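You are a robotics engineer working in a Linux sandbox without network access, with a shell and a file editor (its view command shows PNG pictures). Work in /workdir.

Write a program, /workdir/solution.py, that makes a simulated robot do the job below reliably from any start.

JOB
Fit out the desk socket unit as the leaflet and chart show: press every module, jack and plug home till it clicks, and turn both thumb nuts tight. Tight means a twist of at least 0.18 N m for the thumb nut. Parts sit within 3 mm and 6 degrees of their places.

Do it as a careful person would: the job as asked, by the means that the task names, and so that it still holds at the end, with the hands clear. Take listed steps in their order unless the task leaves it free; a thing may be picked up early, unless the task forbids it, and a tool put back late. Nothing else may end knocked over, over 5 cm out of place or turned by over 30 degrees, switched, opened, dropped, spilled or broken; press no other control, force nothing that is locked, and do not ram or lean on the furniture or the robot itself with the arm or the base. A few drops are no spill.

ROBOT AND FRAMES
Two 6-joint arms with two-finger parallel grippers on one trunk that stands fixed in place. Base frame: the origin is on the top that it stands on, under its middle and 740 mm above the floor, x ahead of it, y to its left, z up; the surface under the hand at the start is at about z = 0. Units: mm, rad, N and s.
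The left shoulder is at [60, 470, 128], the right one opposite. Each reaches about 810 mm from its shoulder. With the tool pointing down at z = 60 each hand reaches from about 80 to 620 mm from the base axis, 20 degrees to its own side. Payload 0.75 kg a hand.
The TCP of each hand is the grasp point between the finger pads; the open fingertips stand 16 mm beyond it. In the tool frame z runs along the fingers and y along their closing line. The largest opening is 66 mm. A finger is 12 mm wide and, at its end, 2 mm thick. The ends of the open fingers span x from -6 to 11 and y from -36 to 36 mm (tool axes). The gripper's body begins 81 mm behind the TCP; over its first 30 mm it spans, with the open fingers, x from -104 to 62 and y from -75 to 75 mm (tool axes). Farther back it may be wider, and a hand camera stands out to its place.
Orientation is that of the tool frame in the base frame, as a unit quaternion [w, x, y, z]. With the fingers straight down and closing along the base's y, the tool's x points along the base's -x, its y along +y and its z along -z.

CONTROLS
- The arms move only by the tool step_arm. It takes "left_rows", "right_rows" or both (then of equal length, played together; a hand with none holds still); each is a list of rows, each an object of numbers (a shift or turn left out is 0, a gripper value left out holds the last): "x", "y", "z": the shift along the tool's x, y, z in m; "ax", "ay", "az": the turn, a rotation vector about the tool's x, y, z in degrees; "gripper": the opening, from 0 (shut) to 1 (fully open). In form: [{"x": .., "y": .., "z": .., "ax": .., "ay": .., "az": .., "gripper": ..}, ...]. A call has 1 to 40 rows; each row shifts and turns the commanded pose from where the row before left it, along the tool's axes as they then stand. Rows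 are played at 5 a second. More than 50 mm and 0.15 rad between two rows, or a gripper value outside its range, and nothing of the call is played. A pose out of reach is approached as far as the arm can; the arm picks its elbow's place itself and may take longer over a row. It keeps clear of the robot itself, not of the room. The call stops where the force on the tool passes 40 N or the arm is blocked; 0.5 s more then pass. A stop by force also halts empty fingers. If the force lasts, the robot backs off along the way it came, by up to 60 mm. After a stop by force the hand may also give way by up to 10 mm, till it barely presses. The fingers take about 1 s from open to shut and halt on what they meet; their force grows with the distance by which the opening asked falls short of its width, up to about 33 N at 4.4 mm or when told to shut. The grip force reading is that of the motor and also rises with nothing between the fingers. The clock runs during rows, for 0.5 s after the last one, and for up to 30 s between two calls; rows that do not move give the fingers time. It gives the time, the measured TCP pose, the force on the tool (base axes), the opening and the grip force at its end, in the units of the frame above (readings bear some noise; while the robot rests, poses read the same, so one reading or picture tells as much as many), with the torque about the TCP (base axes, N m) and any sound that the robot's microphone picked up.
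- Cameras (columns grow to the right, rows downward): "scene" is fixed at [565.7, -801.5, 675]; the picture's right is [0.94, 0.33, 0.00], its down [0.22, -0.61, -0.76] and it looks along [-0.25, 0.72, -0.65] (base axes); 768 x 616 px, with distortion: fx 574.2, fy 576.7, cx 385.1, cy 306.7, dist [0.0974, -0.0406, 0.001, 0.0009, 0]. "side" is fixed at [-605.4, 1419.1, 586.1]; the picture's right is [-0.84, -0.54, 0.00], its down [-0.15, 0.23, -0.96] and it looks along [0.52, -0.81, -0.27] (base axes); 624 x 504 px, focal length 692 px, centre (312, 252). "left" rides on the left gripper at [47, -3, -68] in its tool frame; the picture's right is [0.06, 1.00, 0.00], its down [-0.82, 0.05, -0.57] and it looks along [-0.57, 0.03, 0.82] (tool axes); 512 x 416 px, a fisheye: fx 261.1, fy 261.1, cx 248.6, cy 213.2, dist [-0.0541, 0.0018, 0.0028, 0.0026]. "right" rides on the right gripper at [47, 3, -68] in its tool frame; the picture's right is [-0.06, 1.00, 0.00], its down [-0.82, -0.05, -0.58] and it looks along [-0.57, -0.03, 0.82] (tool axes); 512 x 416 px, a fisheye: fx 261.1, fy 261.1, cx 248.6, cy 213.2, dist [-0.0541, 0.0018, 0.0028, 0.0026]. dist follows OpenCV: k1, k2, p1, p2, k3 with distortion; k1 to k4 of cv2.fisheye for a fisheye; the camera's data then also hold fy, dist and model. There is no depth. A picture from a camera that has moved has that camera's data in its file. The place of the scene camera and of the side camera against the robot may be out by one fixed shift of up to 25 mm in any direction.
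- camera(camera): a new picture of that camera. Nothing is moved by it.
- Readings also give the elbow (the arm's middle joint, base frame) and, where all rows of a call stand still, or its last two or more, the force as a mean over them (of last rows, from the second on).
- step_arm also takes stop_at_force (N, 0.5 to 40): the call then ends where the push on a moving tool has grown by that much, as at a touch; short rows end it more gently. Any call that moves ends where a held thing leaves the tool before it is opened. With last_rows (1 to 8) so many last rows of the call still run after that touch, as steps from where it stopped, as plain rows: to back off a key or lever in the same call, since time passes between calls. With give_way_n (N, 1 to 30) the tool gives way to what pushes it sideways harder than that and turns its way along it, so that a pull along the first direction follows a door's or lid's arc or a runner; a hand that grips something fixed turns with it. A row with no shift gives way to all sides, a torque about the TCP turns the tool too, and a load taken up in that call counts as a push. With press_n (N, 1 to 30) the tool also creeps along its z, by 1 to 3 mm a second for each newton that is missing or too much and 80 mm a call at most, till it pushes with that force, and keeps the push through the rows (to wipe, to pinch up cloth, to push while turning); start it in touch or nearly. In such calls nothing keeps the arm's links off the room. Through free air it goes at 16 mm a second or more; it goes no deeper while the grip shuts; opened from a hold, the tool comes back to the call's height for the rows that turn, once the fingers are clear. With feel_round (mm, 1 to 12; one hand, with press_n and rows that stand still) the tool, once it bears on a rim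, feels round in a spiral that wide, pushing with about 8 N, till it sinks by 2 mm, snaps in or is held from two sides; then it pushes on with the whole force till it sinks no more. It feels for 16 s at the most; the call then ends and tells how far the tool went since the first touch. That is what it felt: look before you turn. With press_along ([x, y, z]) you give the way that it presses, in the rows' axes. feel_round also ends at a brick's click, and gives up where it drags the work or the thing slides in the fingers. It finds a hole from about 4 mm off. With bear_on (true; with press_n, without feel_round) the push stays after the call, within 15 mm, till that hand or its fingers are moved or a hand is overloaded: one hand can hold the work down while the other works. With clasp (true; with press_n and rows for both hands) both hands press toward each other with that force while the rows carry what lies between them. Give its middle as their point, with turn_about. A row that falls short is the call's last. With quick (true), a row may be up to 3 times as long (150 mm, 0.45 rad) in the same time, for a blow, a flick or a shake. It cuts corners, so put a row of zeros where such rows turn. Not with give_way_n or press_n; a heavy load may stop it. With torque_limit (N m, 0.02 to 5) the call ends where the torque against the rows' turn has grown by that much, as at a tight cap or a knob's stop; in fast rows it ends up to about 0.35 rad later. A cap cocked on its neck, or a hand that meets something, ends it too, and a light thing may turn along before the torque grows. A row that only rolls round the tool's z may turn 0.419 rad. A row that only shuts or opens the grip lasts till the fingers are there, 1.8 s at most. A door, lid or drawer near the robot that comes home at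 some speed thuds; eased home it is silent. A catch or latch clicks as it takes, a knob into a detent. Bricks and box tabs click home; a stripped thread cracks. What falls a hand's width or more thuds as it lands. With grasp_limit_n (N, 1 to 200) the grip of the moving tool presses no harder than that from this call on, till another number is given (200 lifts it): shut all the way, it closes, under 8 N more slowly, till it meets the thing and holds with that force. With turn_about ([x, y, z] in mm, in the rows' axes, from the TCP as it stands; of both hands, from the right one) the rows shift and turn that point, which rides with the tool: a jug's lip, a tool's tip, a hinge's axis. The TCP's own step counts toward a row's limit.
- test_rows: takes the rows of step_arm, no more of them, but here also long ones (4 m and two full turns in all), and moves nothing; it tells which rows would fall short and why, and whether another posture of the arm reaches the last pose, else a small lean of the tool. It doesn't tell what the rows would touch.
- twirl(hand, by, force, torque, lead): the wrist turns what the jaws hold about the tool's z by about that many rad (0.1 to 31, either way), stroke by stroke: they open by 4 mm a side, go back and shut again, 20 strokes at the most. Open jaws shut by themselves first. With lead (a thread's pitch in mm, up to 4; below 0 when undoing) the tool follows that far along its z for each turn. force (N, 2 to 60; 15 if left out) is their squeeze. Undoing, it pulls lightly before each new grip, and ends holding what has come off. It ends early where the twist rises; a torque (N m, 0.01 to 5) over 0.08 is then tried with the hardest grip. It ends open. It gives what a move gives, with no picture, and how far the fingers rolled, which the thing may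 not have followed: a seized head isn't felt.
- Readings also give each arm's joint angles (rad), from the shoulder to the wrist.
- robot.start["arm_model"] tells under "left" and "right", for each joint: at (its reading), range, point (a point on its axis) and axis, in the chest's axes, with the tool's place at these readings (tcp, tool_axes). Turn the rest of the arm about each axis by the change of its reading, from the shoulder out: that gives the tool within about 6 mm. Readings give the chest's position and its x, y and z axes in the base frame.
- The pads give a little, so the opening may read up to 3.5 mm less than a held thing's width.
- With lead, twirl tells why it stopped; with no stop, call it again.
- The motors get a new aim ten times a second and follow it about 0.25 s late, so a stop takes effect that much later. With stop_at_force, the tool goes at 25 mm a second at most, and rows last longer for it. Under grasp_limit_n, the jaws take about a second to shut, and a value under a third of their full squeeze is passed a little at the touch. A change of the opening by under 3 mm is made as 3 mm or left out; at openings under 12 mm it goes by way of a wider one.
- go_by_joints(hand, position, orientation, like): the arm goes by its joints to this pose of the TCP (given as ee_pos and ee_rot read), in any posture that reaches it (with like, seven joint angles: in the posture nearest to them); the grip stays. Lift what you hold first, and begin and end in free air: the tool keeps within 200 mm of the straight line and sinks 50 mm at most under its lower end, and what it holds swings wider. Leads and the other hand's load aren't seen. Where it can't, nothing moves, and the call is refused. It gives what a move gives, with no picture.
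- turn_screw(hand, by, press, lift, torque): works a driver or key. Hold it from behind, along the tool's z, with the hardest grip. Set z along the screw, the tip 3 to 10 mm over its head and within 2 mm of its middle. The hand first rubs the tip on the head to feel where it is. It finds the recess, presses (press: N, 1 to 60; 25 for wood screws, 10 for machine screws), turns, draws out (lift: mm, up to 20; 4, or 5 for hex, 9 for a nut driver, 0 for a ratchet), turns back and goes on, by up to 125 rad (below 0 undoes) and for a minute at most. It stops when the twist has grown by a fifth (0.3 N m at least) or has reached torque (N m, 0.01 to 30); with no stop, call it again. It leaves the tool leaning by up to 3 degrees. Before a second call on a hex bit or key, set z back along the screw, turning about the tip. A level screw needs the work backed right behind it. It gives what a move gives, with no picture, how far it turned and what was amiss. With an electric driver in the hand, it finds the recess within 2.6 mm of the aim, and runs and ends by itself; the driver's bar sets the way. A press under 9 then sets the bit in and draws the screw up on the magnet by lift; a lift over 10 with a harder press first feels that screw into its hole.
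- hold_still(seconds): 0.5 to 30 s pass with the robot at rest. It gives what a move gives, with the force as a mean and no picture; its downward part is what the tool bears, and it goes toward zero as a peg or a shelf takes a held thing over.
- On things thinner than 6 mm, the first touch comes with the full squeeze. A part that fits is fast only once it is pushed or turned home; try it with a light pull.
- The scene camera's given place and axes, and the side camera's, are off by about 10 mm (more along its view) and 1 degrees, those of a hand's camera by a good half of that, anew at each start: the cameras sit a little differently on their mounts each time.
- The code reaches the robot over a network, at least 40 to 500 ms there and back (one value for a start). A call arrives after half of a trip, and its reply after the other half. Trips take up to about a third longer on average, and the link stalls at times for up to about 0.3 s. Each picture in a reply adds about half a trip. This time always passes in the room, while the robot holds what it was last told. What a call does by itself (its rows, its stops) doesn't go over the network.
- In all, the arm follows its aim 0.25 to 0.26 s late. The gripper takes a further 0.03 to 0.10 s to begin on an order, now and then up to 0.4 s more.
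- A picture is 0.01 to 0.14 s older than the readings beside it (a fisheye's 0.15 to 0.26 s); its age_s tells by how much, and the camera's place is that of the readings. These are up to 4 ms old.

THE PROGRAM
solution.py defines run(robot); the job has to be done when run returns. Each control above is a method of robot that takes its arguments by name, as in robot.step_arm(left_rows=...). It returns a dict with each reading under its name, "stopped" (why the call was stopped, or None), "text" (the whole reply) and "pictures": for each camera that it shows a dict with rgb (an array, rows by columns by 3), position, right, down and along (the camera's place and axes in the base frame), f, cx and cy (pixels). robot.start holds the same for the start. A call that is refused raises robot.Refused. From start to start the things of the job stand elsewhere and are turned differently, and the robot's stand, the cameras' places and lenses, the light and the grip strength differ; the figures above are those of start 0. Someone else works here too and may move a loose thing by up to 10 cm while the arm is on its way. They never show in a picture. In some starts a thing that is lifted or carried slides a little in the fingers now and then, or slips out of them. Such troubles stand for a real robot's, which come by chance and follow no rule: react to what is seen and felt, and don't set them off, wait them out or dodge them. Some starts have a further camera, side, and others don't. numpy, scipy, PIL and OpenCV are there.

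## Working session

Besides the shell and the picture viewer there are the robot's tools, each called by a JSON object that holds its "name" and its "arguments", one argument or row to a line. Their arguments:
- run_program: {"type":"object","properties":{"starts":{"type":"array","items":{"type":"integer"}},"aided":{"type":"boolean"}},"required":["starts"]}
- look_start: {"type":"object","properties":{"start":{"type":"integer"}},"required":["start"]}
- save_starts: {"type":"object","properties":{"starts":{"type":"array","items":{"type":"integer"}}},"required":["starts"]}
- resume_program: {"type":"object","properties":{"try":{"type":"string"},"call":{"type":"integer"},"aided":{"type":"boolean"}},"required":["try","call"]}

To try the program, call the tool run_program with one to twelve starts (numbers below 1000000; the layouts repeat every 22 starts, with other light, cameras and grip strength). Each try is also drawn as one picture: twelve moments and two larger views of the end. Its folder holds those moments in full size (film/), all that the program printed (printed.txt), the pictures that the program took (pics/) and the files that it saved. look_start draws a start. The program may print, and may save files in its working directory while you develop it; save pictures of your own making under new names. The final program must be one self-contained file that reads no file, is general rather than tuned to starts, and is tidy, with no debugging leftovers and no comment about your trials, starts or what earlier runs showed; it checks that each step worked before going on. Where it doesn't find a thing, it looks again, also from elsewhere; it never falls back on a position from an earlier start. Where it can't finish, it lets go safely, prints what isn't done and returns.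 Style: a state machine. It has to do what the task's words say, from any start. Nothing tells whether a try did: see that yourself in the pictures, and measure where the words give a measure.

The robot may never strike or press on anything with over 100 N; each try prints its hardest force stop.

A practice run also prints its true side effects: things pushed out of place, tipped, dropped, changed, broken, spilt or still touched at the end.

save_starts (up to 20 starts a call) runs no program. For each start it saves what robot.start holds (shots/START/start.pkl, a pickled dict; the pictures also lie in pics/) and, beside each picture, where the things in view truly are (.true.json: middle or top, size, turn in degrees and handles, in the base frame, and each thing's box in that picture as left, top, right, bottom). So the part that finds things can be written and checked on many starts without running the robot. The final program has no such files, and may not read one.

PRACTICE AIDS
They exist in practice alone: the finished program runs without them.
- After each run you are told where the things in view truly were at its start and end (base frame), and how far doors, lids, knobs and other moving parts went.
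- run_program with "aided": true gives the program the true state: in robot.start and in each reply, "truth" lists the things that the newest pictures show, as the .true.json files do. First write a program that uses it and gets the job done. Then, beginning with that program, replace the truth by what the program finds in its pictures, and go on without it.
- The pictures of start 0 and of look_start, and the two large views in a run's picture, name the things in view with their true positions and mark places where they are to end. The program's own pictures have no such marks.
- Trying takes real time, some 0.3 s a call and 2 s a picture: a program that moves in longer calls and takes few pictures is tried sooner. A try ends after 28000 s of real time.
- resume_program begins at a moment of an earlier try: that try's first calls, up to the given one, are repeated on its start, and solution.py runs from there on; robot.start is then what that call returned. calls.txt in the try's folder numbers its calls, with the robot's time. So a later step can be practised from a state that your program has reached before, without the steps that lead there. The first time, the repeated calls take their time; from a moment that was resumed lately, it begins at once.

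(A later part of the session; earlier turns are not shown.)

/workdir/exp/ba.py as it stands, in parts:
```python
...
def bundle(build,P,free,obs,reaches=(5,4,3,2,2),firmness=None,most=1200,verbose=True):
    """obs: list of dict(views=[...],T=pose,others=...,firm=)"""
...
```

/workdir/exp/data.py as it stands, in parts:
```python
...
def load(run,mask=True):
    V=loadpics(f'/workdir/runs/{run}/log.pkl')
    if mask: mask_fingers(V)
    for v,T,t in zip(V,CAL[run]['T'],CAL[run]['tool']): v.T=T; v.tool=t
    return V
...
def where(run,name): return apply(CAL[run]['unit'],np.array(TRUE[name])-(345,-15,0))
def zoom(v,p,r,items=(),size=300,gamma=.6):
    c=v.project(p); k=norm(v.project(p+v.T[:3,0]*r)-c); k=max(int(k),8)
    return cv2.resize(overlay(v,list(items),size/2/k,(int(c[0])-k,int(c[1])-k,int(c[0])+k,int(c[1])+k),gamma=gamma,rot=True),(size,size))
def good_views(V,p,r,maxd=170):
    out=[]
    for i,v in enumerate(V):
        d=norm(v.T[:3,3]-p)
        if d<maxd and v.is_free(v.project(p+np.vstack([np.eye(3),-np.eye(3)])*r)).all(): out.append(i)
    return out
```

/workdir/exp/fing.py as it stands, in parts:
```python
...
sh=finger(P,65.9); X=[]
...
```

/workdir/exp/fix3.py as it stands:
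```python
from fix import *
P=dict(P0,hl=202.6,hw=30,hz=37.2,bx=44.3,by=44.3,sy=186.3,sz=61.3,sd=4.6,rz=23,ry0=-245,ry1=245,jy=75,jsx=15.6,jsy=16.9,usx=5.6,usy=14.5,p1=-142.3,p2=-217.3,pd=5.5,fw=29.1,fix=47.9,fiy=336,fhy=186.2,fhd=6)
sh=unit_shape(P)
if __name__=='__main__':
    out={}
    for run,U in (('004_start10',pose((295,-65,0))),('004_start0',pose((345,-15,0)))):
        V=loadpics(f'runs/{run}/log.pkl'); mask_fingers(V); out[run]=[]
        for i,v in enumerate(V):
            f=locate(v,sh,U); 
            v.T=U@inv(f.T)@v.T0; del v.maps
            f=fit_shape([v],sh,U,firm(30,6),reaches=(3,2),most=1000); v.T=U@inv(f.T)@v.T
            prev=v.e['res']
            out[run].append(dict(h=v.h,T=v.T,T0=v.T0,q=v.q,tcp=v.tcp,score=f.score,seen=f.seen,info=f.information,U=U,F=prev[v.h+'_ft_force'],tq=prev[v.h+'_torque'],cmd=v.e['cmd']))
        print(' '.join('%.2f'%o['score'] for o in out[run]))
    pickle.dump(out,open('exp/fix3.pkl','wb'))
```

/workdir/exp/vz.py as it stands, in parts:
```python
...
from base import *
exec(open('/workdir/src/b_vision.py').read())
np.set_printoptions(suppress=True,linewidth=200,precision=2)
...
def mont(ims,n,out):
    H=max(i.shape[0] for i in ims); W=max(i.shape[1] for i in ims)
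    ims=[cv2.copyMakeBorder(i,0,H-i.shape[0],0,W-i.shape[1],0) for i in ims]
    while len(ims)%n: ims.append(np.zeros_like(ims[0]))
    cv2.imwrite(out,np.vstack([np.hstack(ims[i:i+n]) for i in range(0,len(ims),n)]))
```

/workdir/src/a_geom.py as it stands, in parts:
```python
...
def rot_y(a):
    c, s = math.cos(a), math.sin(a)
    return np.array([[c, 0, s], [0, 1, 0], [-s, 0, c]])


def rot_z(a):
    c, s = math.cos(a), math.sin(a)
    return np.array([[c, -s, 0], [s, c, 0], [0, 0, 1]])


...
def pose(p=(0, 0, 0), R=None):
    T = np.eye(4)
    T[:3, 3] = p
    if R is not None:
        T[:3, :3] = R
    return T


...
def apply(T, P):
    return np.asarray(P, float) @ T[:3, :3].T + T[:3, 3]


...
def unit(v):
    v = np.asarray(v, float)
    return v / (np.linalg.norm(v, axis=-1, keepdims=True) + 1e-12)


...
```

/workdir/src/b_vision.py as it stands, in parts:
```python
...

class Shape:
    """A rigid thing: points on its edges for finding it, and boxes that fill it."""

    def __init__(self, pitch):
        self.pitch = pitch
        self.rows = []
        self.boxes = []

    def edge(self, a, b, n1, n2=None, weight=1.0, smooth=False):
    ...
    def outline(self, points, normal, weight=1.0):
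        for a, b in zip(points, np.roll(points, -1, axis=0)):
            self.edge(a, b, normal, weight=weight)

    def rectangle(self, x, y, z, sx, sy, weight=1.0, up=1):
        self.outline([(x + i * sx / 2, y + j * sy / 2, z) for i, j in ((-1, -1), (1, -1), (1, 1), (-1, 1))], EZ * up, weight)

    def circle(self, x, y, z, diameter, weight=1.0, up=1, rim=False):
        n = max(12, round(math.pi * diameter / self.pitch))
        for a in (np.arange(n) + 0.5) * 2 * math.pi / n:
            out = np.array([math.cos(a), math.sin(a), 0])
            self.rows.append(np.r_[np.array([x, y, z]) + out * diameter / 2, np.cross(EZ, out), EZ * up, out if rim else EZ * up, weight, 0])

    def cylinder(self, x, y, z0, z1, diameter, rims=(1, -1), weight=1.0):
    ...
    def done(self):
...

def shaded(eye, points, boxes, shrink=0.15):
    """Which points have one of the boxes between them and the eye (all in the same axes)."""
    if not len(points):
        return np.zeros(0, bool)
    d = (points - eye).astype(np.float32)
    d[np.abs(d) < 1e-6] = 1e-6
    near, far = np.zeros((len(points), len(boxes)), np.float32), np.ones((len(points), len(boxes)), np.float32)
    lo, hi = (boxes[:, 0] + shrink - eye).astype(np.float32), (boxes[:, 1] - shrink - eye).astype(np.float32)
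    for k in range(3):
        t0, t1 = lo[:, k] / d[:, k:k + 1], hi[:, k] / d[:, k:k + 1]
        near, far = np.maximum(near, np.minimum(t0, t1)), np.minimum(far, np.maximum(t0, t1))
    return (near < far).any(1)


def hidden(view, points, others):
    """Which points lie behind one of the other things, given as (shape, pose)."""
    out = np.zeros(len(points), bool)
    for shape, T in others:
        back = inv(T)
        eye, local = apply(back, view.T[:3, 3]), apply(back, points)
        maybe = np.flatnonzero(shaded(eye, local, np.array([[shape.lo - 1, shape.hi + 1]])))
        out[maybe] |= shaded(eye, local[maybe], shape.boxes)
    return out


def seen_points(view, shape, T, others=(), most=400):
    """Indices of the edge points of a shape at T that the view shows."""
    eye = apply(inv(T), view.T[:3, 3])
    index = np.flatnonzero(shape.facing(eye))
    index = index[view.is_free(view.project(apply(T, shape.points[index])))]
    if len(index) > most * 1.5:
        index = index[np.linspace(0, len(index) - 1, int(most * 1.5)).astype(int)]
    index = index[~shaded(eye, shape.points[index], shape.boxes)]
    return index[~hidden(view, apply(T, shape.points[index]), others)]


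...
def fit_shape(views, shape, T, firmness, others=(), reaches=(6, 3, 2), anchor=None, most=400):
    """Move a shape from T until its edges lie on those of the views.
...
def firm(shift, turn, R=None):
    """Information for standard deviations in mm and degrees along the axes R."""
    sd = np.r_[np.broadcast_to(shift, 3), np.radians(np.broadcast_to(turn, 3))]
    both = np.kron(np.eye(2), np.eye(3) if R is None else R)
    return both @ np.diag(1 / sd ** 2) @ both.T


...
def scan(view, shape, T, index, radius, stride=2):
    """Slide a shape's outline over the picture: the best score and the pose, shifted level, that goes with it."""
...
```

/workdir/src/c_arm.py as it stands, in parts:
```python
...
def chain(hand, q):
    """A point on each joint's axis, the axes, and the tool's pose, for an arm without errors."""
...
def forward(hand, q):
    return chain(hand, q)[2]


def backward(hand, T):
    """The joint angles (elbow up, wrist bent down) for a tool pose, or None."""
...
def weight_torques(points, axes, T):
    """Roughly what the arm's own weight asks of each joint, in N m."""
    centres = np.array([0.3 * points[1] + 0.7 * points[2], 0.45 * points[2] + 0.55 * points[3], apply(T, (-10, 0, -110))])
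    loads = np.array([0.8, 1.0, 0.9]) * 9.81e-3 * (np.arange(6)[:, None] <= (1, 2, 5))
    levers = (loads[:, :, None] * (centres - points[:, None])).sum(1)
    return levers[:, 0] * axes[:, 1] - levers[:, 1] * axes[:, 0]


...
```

View /workdir/v/a.png

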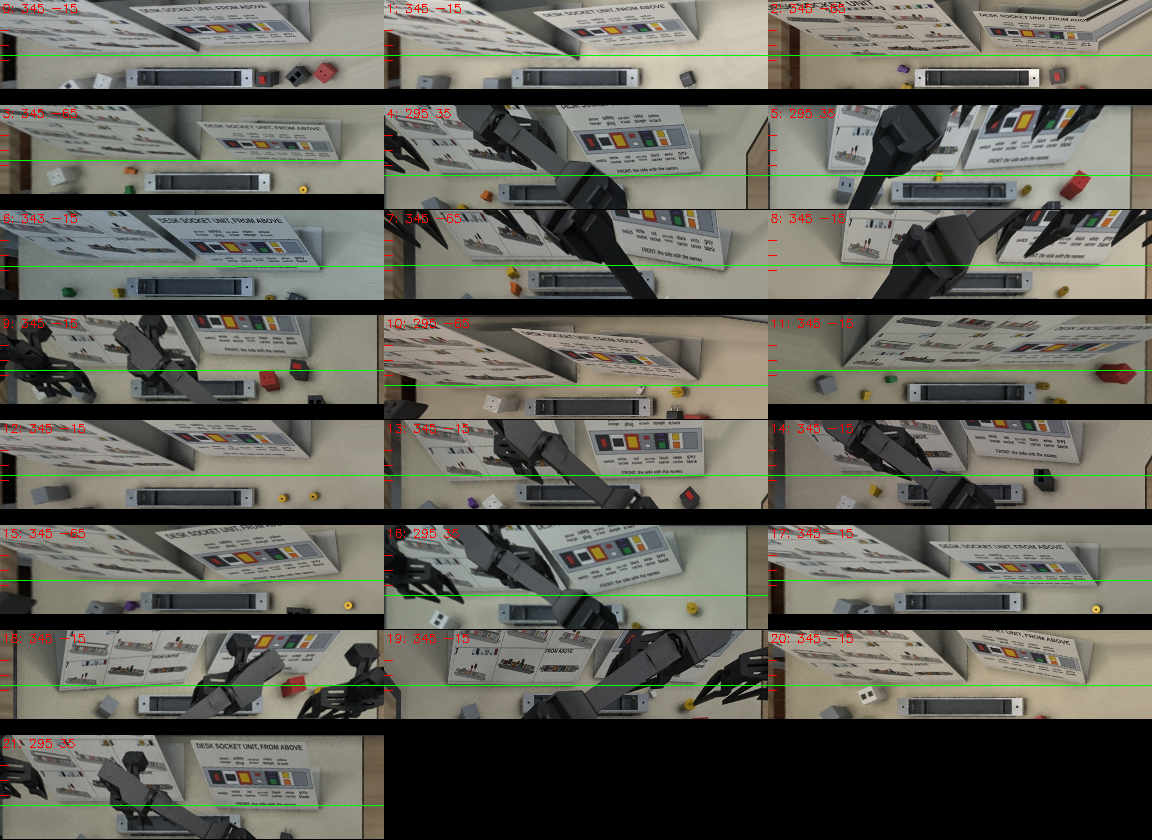

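```bash
cd /workdir
cat > exp/parts.py <<'E'
from data import *
def module(p,kind):
    s=Shape(2.5); b,f=p['b']/2,p['f']/2; top=p['top']
    s.box((-b,-b,0),(b,b,p['hb']),skip=('+z',)); s.box((-f,-f,p['hb']),(f,f,top))
    if kind=='socket':
        for g in(-1,1): s.circle(0,g*p['py'],top,p['pd'])
        s.circle(0,0,top,p['ring'])
    if kind=='usb':
        for g in(-1,1): s.rectangle(g*p['ux'],0,top,p['usx'],p['usy'])
    if kind=='carrier':
        for g in(-1,1): s.rectangle(g*p['cx'],0,top,p['csx'],p['csy'])
    if kind=='switch':
        s.outline([(p['r0'],-p['ry'],p['rz0']),(p['r1'],-p['ry'],p['rz1']),(p['r1'],p['ry'],p['rz1']),(p['r0'],p['ry'],p['rz0'])],EZ)
    return s.done()
PM=dict(b=43.2,f=47.1,hb=32.1,top=42.1,py=9.5,pd=5,ring=38,ux=12,usx=5.2,usy=13.2,cx=11.5,csx=15.2,csy=17.1,r0=-11,r1=11,ry=8,rz0=43.5,rz1=47.5)
def two(p,pitch=1.5):
    s=Shape(pitch); s.box((-p['bx']/2,-p['by']/2,0),(p['bx']/2,p['by']/2,p['hb']),skip=('+z',)); s.box((-p['hx']/2,-p['hy']/2,p['hb']),(p['hx']/2,p['hy']/2,p['top'])); return s.done()
def pins(s,p):
    for g in(-1,1): s.cylinder(0,g*p['py'],0,p['hb'],p['pd'],rims=())
def charger(p):
    s=Shape(2); s.box((-p['hx']/2,-p['hy']/2,p['hb']),(p['hx']/2,p['hy']/2,p['top'])); pins(s,p); return s.done()
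def plug(p):
    s=Shape(2); s.cylinder(0,0,p['hb'],p['hd'],p['d']); s.box((-p['hx']/2,-p['hy']/2,p['hd']),(p['hx']/2,p['hy']/2,p['top'])); pins(s,p); return s.done()
def nut(p):
    s=Shape(1.5); s.cylinder(0,0,0,p['top'],p['d']); s.circle(0,0,p['top'],p['hole']); return s.done()
def rest(sh,R):
    c=np.array([[sh.boxes[:,i,0],sh.boxes[:,j,1],sh.boxes[:,k,2]] for i in(0,1) for j in(0,1) for k in(0,1)]).transpose(0,2,1).reshape(-1,3)@R.T
    m=R@((sh.lo+sh.hi)/2); return pose((-m[0],-m[1],-c[:,2].min()),R)
def find(views,sh,p,R,yaws,rad_=14):
    B=rest(sh,R); res=[]
    for v in views[:2]:
        for a in yaws:
            T=pose((p[0],p[1],0),rot_z(rad(a)))@B; idx=seen_points(v,sh,T,most=120)
            if len(idx)>10: res.append(scan(v,sh,T,idx,rad_))
    res.sort(key=lambda r:-r[0])
    return max((fit_shape(views,sh,T,firm((5,5,1),(3,3,10)),reaches=(7,5,3,2)) for _,T in res[:6]),key=lambda f:f.score)
RUNS={r:load(r) for r in ('008_start0','005_start0','005_start22')}
def views(run,name,r,maxd=150):
    V=RUNS[run][:79] if run[:3]=='008' else RUNS[run][:31]; p=where(run,name)
    W=[V[i] for i in good_views(V,p,r,maxd)]
    if run[:3]=='008' and name=='usb': W=[V[8]]
    W.sort(key=lambda v:norm(v.T[:3,3]-p)); return [v for v in W if v.h==W[0].h][:7],p
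def study(name,run,build,P,free,R=np.eye(3),yaws=range(0,360,10),r=12,show=2,zr=None):
    W,p=views(run,name,r); f=find(W,build(P),p,R,yaws)
    o=dict(views=W,T=f.T,firm=firm(5,5)); print(name,len(W),end=' '); P=bundle(build,P,free,[o],reaches=(5,4,3,3,2,2))
    T=o['T']; sh=build(P); print('     centre',apply(T,(sh.lo+sh.hi)/2),'origin z %.1f'%T[2,3],'zaxis',T[:3,2],'yaxis',T[:3,1])
    return P,[zoom(v,p,zr or r*2,[(sh,T)],size=280) for v in W[:show]]
if __name__=='__main__':
    A,B='008_start0','005_start0'; ims=[]; base=['b','f','hb','top']
    for name,run,kind,fr in (('switch',A,'switch',['r0','r1','ry','rz0','rz1']),('bcarrier',A,'carrier',['cx','csx','csy']),('wcarrier',B,'carrier',['cx','csx','csy']),('rsocket',A,'socket',['py','pd','ring']),('wsocket',B,'socket',['py','pd','ring']),('usb',A,'usb',['ux','usx','usy'])):
        ims+=study(name,run,lambda p:module(p,kind),PM,(base if name!='usb' else [])+fr,r=20,show=1)[1]
    PJ=dict(bx=14.5,by=16.3,hb=18.1,hx=18.1,hy=21.1,top=29.1)
    for name,run in (('green',A),('yellow',B),('purple',B),('orange',B)): ims+=study(name,run,two,PJ,list(PJ),rot_y(rad(84)),r=10,show=1)[1]
    ims+=study('receiver',A,two,dict(bx=4.5,by=12.1,hb=11,hx=8.1,hy=16.1,top=31),['bx','by','hb','hx','hy','top'],rot_y(rad(90)),r=10)[1]
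    ims+=study('charger',A,charger,dict(hb=19.1,hx=23.1,hy=36.1,top=63.1,py=9.5,pd=4),['hb','hx','hy','top','py','pd'],rot_y(rad(90)),r=20)[1]
    ims+=study('plug',A,plug,dict(hb=17.1,hd=20.1,d=36,hx=6.1,hy=26.1,top=36.1,py=9.5,pd=4),['hb','hd','d','hx','hy','top'],r=14,show=3)[1]
    ims+=study('nut',A,nut,dict(top=10.1,d=22,hole=5),['top','d','hole'],yaws=[0],r=8,show=3)[1]
    mont(ims,5,'v/a.png')
E
time python exp/parts.py
```

```text
switch 5 score 0.579 b=42.59(0.10) f=46.78(0.06) hb=29.12(0.42) top=39.67(0.32) r0=-11.48(0.18) r1=11.92(0.14) ry=8.36(0.07) rz0=44.20(0.47) rz1=42.84(0.42)
     centre [ 447.65 -264.84   21.54] origin z 1.7 zaxis [-0.01  0.01  1.  ] yaxis [-0.02 -1.    0.01]
bcarrier 6 score 0.635 b=42.46(0.10) f=46.72(0.05) hb=28.52(0.36) top=40.14(0.27) cx=11.47(0.04) csx=15.52(0.09) csy=16.94(0.09)
     centre [ 458.1  -366.03   21.77] origin z 1.7 zaxis [-0.01  0.    1.  ] yaxis [-0.71 -0.71 -0.  ]
wcarrier 6 score 0.587 b=42.79(0.11) f=46.76(0.06) hb=28.41(0.38) top=39.68(0.31) cx=11.51(0.04) csx=15.23(0.08) csy=16.63(0.09)
     centre [411.69 338.35  21.77] origin z 1.9 zaxis [-0.01 -0.    1.  ] yaxis [ 0.58 -0.81  0.  ]
rsocket 6 score 0.558 b=42.55(0.10) f=47.00(0.05) hb=27.81(0.40) top=39.89(0.29) py=9.53(0.07) pd=4.78(0.09) ring=38.20(0.08)
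     centre [ 470.05 -452.38   21.67] origin z 1.7 zaxis [-0.01  0.    1.  ] yaxis [0.62 0.78 0.  ]
wsocket 5 score 0.535 b=42.83(0.14) f=46.99(0.06) hb=28.14(0.59) top=39.31(0.43) py=9.53(0.07) pd=4.49(0.09) ring=38.16(0.08)
     centre [432.07 238.08  22.  ] origin z 2.3 zaxis [-0.  0.  1.] yaxis [ 0.95 -0.3   0.  ]
usb 1 score 0.164 ux=11.90(0.30) usx=5.25(0.41) usy=13.56(0.90)
     centre [ 73.81 147.95  20.94] origin z -0.1 zaxis [-0.06  0.01  1.  ] yaxis [-0.37 -0.93 -0.01]
green 7 score 0.590 bx=14.29(0.28) by=15.62(0.08) hb=17.96(0.09) hx=17.47(0.25) hy=20.86(0.08) top=28.59(0.09)
     centre [144.05 -92.44   7.2 ] origin z 5.7 zaxis [-0.57  0.81  0.11] yaxis [-0.82 -0.57 -0.  ]
yellow 6 score 0.536 bx=13.37(0.34) by=15.45(0.10) hb=17.87(0.10) hx=17.38(0.31) hy=20.59(0.09) top=28.49(0.09)
     centre [335.59 375.78   8.1 ] origin z 6.6 zaxis [ 0.91 -0.39  0.1 ] yaxis [0.39 0.92 0.01]
purple 5 score 0.627 bx=13.32(0.37) by=15.63(0.10) hb=18.04(0.10) hx=17.76(0.33) hy=20.70(0.09) top=28.60(0.09)
     centre [290.39 200.93   8.09] origin z 6.5 zaxis [0.97 0.2  0.11] yaxis [-0.2   0.98 -0.  ]
orange 6 score 0.508 bx=13.29(0.35) by=15.59(0.09) hb=17.97(0.10) hx=17.84(0.31) hy=20.72(0.09) top=28.63(0.10)
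     centre [196.76 177.88   7.59] origin z 6.1 zaxis [ 0.9  -0.42  0.1 ] yaxis [0.43 0.9  0.01]
receiver 5 score 0.421 bx=4.28(0.32) by=11.35(0.15) hb=9.94(0.13) hx=7.93(0.34) hy=15.75(0.10) top=30.92(0.13)
     centre [ 286.44 -245.05    2.37] origin z 2.7 zaxis [ 0.9   0.44 -0.02] yaxis [-0.44  0.9   0.01]
charger 5 score 0.300 hb=19.26(2.67) hx=21.87(0.25) hy=35.63(0.11) top=63.18(2.67) py=9.40(0.06) pd=3.81(0.11)
     centre [ 326.59 -349.51   11.51] origin z 10.0 zaxis [ 0.51 -0.86  0.05] yaxis [ 0.86  0.5  -0.12]
plug 6 score 0.388 hb=17.51(2.30) hd=19.87(2.30) d=35.63(0.06) hx=5.73(0.10) hy=24.73(0.18) top=35.96(2.30)
     centre [159.25 -12.78  18.52] origin z 0.5 zaxis [-0.01  0.01  1.  ] yaxis [-0.99 -0.13 -0.01]
nut 6 score 0.472 top=7.62(0.32) d=24.50(0.08) hole=5.81(0.18)
     centre [ 123.93 -138.15    9.94] origin z 6.1 zaxis [-0.04  0.    1.  ] yaxis [0.22 0.97 0.01]
real	0m26.769s
user	0m22.987s
sys	0m2.929s
```

View /workdir/v/a.png

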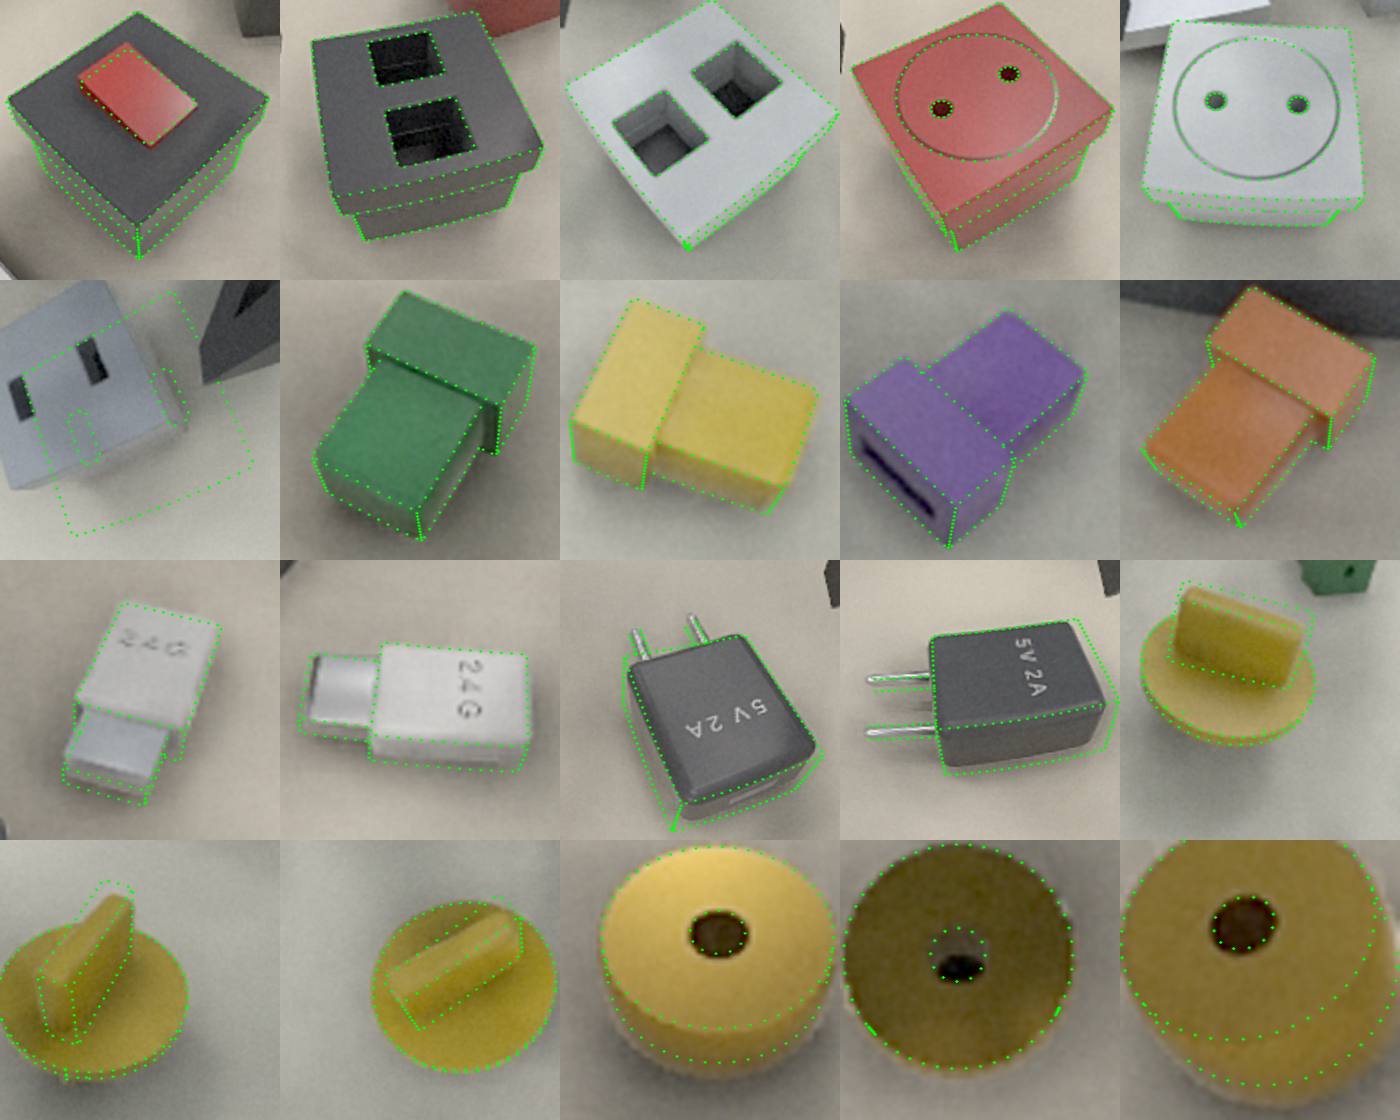

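```bash
cd /workdir; python - <<'E'
s=open('src/b_vision.py').read()
a=s.index('class Shape:'); b=s.index('def shaded(')
new='''SHARP, CONTOUR, CREASE = range(3)


class Shape:
    """A rigid thing: points on its edges for finding it, and boxes that fill it.

    A sharp edge shows when either of its faces does, a contour when just one does, a crease when both do."""

    def __init__(self, pitch):
        self.pitch = pitch
        self.rows, self.boxes, self.cores = [], [], []

    def edge(self, a, b, n1, n2=None, weight=1.0, style=SHARP):
        a, b = np.array(a, float), np.array(b, float)
        n = max(1, round(norm(b - a) / self.pitch))
        for i in range(n):
            self.rows.append(np.r_[a + (b - a) * (i + 0.5) / n, unit(b - a), n1, n1 if n2 is None else n2, weight, style])

    def solid(self, lo, hi, inset=0.2):
        self.boxes.append(np.array([lo, hi], float))
        self.cores.append(self.boxes[-1] + [[inset], [-inset]])

    def box(self, lo, hi, skip=(), solid=True, radius=0.0, weight=1.0):
        """A box with its twelve edges, less those of the faces named in skip (as "-z")."""
        corners = np.array([lo, hi], float) + [[radius], [-radius]]
        for axis in range(3):
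            i, j = [k for k in range(3) if k != axis]
            for si, sj in ((0, 0), (0, 1), (1, 0), (1, 1)):
                if "-+"[si] + "xyz"[i] in skip or "-+"[sj] + "xyz"[j] in skip:
                    continue
                ends = corners.copy()
                ends[:, i], ends[:, j] = corners[si, i], corners[sj, j]
                n1, n2 = np.eye(3)[i] * (2 * si - 1), np.eye(3)[j] * (2 * sj - 1)
                if not radius:
                    self.edge(*ends, n1, n2, weight)
                    continue
                fan = [n1 * math.cos(a) + n2 * math.sin(a) for a in np.linspace(0, math.pi / 2, 7)]
                for k in (1, 3, 5):
                    self.edge(*(ends + radius * fan[k]), fan[k - 1], fan[k + 1], weight, CONTOUR)
                self.edge(*(ends + radius * fan[3]), n1, n2, weight * 0.3, CREASE)
        if solid:
            self.solid(lo, hi, 0.2 + 0.33 * radius)

    def block(self, sx, sy, z0, z1, **options):
        self.box((-sx / 2, -sy / 2, z0), (sx / 2, sy / 2, z1), **options)

    def outline(self, points, normal, weight=1.0):
        for a, b in zip(points, np.roll(points, -1, axis=0)):
            self.edge(a, b, normal, weight=weight)

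    def rectangle(self, x, y, z, sx, sy, weight=1.0, up=1):
        self.outline([(x + i * sx / 2, y + j * sy / 2, z) for i, j in ((-1, -1), (1, -1), (1, 1), (-1, 1))], EZ * up, weight)

    def circle(self, x, y, z, diameter, weight=1.0, up=1, rim=False):
        n = max(12, round(math.pi * diameter / self.pitch))
        for a in (np.arange(n) + 0.5) * 2 * math.pi / n:
            out = rot_z(a)[:, 0]
            self.rows.append(np.r_[np.array([x, y, z]) + out * diameter / 2, np.cross(EZ, out), EZ * up,
                                   out if rim else EZ * up, weight, SHARP])

    def cylinder(self, x, y, z0, z1, diameter, rims=(1, -1), weight=1.0):
        for up in rims:
            self.circle(x, y, z1 if up > 0 else z0, diameter, weight, up, rim=True)
        step = 2 * math.pi / (24 if diameter > 10 else 12)
        for a in np.arange(0, 2 * math.pi - 1e-6, step):
            p = np.array([x, y, 0]) + rot_z(a)[:, 0] * diameter / 2
            self.edge(p + EZ * z0, p + EZ * z1, rot_z(a - step / 2)[:, 0], rot_z(a + step / 2)[:, 0], weight, CONTOUR)
        for a in (0.25, 0.6, 0.97, 1.32) if diameter > 10 else (0.785,):
            u, v = math.cos(a) * diameter / 2, math.sin(a) * diameter / 2
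            self.solid((x - u, y - v, z0), (x + u, y + v, z1))

    def done(self):
        rows = np.array(self.rows)
        self.points, self.tangents, self.n1, self.n2 = (rows[:, i:i + 3].copy() for i in (0, 3, 6, 9))
        self.weights, self.styles = rows[:, 12].copy(), rows[:, 13].astype(int)
        self.boxes, self.cores = np.array(self.boxes), np.array(self.cores)
        self.lo, self.hi = self.boxes[:, 0].min(0), self.boxes[:, 1].max(0)
        self.middle, self.radius = (self.lo + self.hi) / 2, norm(self.hi - self.lo) / 2
        self.corners = np.concatenate([self.boxes[:, pick, (0, 1, 2)] for pick in np.ndindex(2, 2, 2)])
        del self.rows
        return self

    def facing(self, eye):
        """Which edge points are turned to an eye given in the shape's axes."""
        d = unit(eye - self.points)
        c1, c2 = (d * self.n1).sum(1), (d * self.n2).sum(1)
        return np.choose(self.styles, [np.maximum(c1, c2) > 0.08, (c1 > 0) != (c2 > 0), np.minimum(c1, c2) > 0.15])


'''
s=s[:a]+new+s[b:]
s=s.replace("def shaded(eye, points, boxes, shrink=0.15):","def shaded(eye, points, boxes):").replace("(boxes[:, 0] + shrink - eye)","(boxes[:, 0] - eye)").replace("(boxes[:, 1] - shrink - eye)","(boxes[:, 1] - eye)")
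s=s.replace("shaded(eye, local[maybe], shape.boxes)","shaded(eye, local[maybe], shape.cores)").replace("shaded(eye, shape.points[index], shape.boxes)","shaded(eye, shape.points[index], shape.cores)")
open('src/b_vision.py','w').write(s)
E
cat > exp/parts2.py <<'E'
from parts import *
def charger(p):
    s=Shape(2); s.block(p['hx'],p['hy'],p['hb'],p['top'],radius=p['r'])
    for g in(-1,1):
        s.cylinder(0,g*p['py'],1.5,p['hb'],p['pd'],rims=()); s.edge((0,g*p['py']-1,0),(0,g*p['py']+1,0),EX,-EX)
    return s.done()
def plug(p):
    s=Shape(2); s.cylinder(0,0,p['hb'],p['hd'],p['d']); s.block(p['hx'],p['hy'],p['hd']-p['r'],p['top'],radius=p['r'],skip=('-z',)); pins(s,p); return s.done()
def body(p):
    s=Shape(2); s.block(p['hx'],p['hy'],p['hb'],p['top'],radius=p['r']); return s.done()
def jack(p):
    s=Shape(1.5); s.block(p['bx'],p['by'],p['c'],p['hb'],skip=('+z','-z')); s.block(p['hx'],p['hy'],p['hb'],p['top'])
    s.block(p['bx'],p['by'],0,p['c']*3,radius=p['c'],skip=('+z',),solid=False)
    s.rectangle(0,0,p['top'],p['sx'],p['sy']); return s.done()
A,B='008_start0','005_start0'; ims=[]
ims+=study('charger',A,charger,dict(hb=19.1,hx=22.5,hy=36.1,top=59.1,py=9.5,pd=4,r=3),['hb','hx','hy','top','py','pd','r'],rot_y(rad(90)),r=20,show=3)[1]
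ims+=study('plug',A,plug,dict(hb=17.1,hd=20.1,d=35.7,hx=6.1,hy=25.1,top=33.1,py=9.5,pd=4,r=1.5),['hb','d','hx','hy','top'],r=14,show=2)[1]
ims+=study('nut',A,nut,dict(top=13.5,d=24.5,hole=5.8),['top','d','hole'],yaws=[0],r=8,show=3)[1]
ims+=study('stick',A,body,dict(hb=23.1,hx=9.1,hy=18.1,top=63.1,r=1.5),['hx','hy','top'],yaws=[0],r=14,show=1,zr=32)[1]
ims+=study('video',A,body,dict(hb=23.1,hx=12.1,hy=28.1,top=83.1,r=2),['hx','hy','top','r'],yaws=[0],r=14,show=1,zr=42)[1]
ims+=study('purple',B,jack,dict(bx=14,by=15.7,hb=18,hx=17.7,hy=20.7,top=28.6,sx=5,sy=15,c=1),['bx','by','hb','hx','hy','top','sx','sy'],rot_y(rad(84)),r=10,show=2)[1]
TRUE['usb']=(66,169,21)
ims+=study('usb',A,lambda p:module(p,'usb'),dict(PM,b=42.6,f=46.8,hb=30,top=41.6),['ux','usx','usy'],r=20,show=1)[1]
for n in ('yellow','orange'):
    W,p=views(B,n,10); v=max(W,key=lambda v:unit(v.T[:3,3]-p)@[.9,-.4,0]); ims.append(zoom(v,p,20,size=280))
mont(ims,5,'v/a.png')
E
time python exp/parts2.py
```

```text
charger 5 score 0.511 hb=18.47(0.24) hx=22.47(0.50) hy=35.77(0.18) top=58.82(0.25) py=9.47(0.05) pd=3.97(0.10) r=4.10(0.45)
     centre [ 326.56 -347.23   11.32] origin z 11.3 zaxis [ 0.54 -0.84  0.  ] yaxis [0.84 0.54 0.03]
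plug 6 score 0.530 hb=17.75(0.19) d=35.63(0.06) hx=5.72(0.13) hy=23.43(0.17) top=34.75(0.14)
     centre [159.3  -12.8   17.73] origin z 0.4 zaxis [0.   0.01 1.  ] yaxis [ 1. -0. -0.]
nut 6 score 0.586 top=13.47(0.30) d=24.77(0.06) hole=6.29(0.12)
     centre [ 124.07 -138.17    6.78] origin z 0.1 zaxis [-0.02  0.    1.  ] yaxis [ 0.02  1.   -0.  ]
stick 6 score 0.210 hx=9.40(0.24) hy=19.04(0.24) top=63.55(0.70)
     centre [228.81   3.    20.16] origin z -23.2 zaxis [-0.01  0.01  1.  ] yaxis [-0.05  1.   -0.01]
video 7 score 0.219 hx=12.49(0.37) hy=28.07(0.34) top=83.17(0.73) r=2.54(0.70)
     centre [240.15 -87.55  29.94] origin z -23.2 zaxis [-0.02 -0.02  1.  ] yaxis [-0.03  1.    0.01]
purple 5 score 0.669 bx=13.81(0.36) by=15.58(0.09) hb=18.19(0.10) hx=17.78(0.33) hy=20.69(0.10) top=28.80(0.09) sx=4.76(0.49) sy=14.52(0.46)
     centre [290.81 201.05   8.12] origin z 6.5 zaxis [0.98 0.19 0.11] yaxis [-0.19  0.98 -0.  ]
usb 1 score 0.473 ux=11.52(0.11) usx=5.05(0.22) usy=12.38(0.36)
     centre [ 65.38 170.29  19.31] origin z -1.5 zaxis [-0.01  0.    1.  ] yaxis [0.34 0.94 0.  ]
real	0m17.716s
user	0m14.614s
sys	0m2.786s
```

View /workdir/v/a.png

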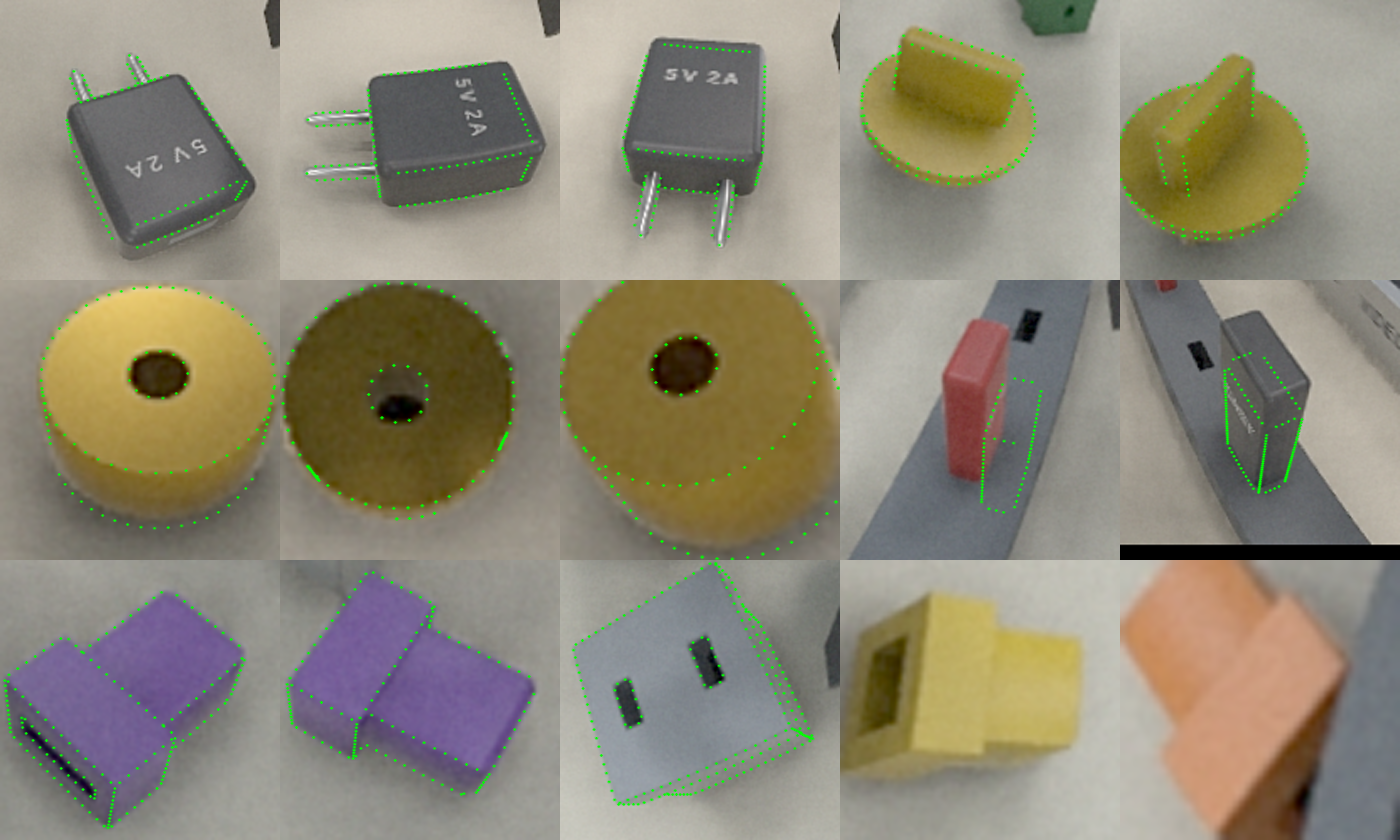

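```bash
cd /workdir
cat > /tmp/a.py <<'E'
import sys; sys.path.insert(0,'/workdir/exp')
from cal import *
for run in ('008_start0','004_start10','004_start0'):
  L=[e for e in pickle.load(open(f'runs/{run}/log.pkl','rb')) if e['kind']=='go']
  for h in HANDS:
    E=[];Tq=[];G=[]
    for e in L:
        r=e['res']
        if e['h']!=h or r['stopped'] or 'reach' in r['text']: continue
        c=ik(h,e['cmd']); q=np.delete(r[h+'_joint angles'],2); q=backward(h,pose(r[h+'_ee_pos'],forward(h,q)[:3,:3]))
        if c is None or np.abs(q-c).max()>.06: continue
        p,a,T=chain(h,q); tau=np.cross(a,T[:3,3]-p)@r[h+'_ft_force']/1000+a@r[h+'_torque']
        E.append((q-c)*1000); Tq.append(tau); G.append(weight_torques(p,a,T))
    E,Tq,G=map(np.array,(E,Tq,G)); out=[]
    for j in range(6):
        A=np.c_[Tq[:,j],G[:,j] if j else np.zeros(len(E)),np.ones(len(E))]; x=np.linalg.lstsq(A,E[:,j],rcond=None)[0]
        out.append('c%.1f g%.1f b%.1f r%.1f t%.2f'%(*x,(A@x-E[:,j]).std(),np.abs(Tq[:,j]).mean()))
    print(run,h[0],len(E),' | '.join(out))
E
python /tmp/a.py
```

```text
008_start0 l 44 c1.7 g0.0 b0.6 r2.3 t0.20 | c2.1 g1.5 b-5.5 r7.6 t0.29 | c4.2 g0.4 b-7.1 r5.2 t0.79 | c-3.3 g21.4 b-4.3 r3.7 t0.09 | c0.5 g4.1 b4.2 r4.3 t0.42 | c-9.3 g-39.2 b0.7 r5.1 t0.02
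008_start0 r 73 c-1.8 g0.0 b-2.8 r4.9 t0.21 | c5.5 g0.5 b-11.4 r10.3 t0.28 | c8.4 g7.3 b-16.8 r4.9 t0.93 | c-11.0 g9.0 b10.7 r9.6 t0.11 | c-1.7 g14.4 b-4.4 r4.6 t0.46 | c80.6 g-861.0 b-8.9 r8.6 t0.02
004_start10 l 53 c-2.8 g0.0 b0.8 r2.2 t0.19 | c-5.2 g-1.9 b24.2 r7.5 t0.36 | c5.7 g-19.9 b76.8 r5.3 t0.79 | c4.8 g27.7 b-3.8 r1.6 t0.08 | c-0.2 g54.0 b5.8 r4.7 t0.49 | c21.7 g138.4 b-2.7 r3.0 t0.01
004_start10 r 58 c5.5 g0.0 b-2.2 r6.1 t0.15 | c1.3 g-0.5 b3.1 r8.1 t0.22 | c2.9 g-6.2 b26.5 r8.9 t0.74 | c2.0 g35.4 b-3.0 r3.2 t0.08 | c2.1 g-56.2 b1.3 r5.1 t0.39 | c107.5 g1029.9 b-7.3 r11.6 t0.02
004_start0 l 48 c0.6 g0.0 b0.6 r2.3 t0.17 | c-6.3 g24.5 b-204.6 r6.6 t0.37 | c7.5 g10.6 b-45.1 r3.5 t0.86 | c-1.4 g-67.0 b1.1 r0.9 t0.08 | c-4.5 g-86.7 b5.9 r3.1 t0.48 | c4.9 g-484.9 b-1.4 r2.4 t0.02
004_start0 r 69 c2.6 g0.0 b-1.7 r2.9 t0.15 | c-5.1 g-1.1 b8.0 r8.6 t0.37 | c7.5 g4.6 b-16.0 r5.2 t0.94 | c6.4 g10.1 b5.4 r3.7 t0.08 | c-3.2 g-6.3 b-1.6 r4.3 t0.54 | c24.1 g36.0 b-5.2 r3.6 t0.02
```

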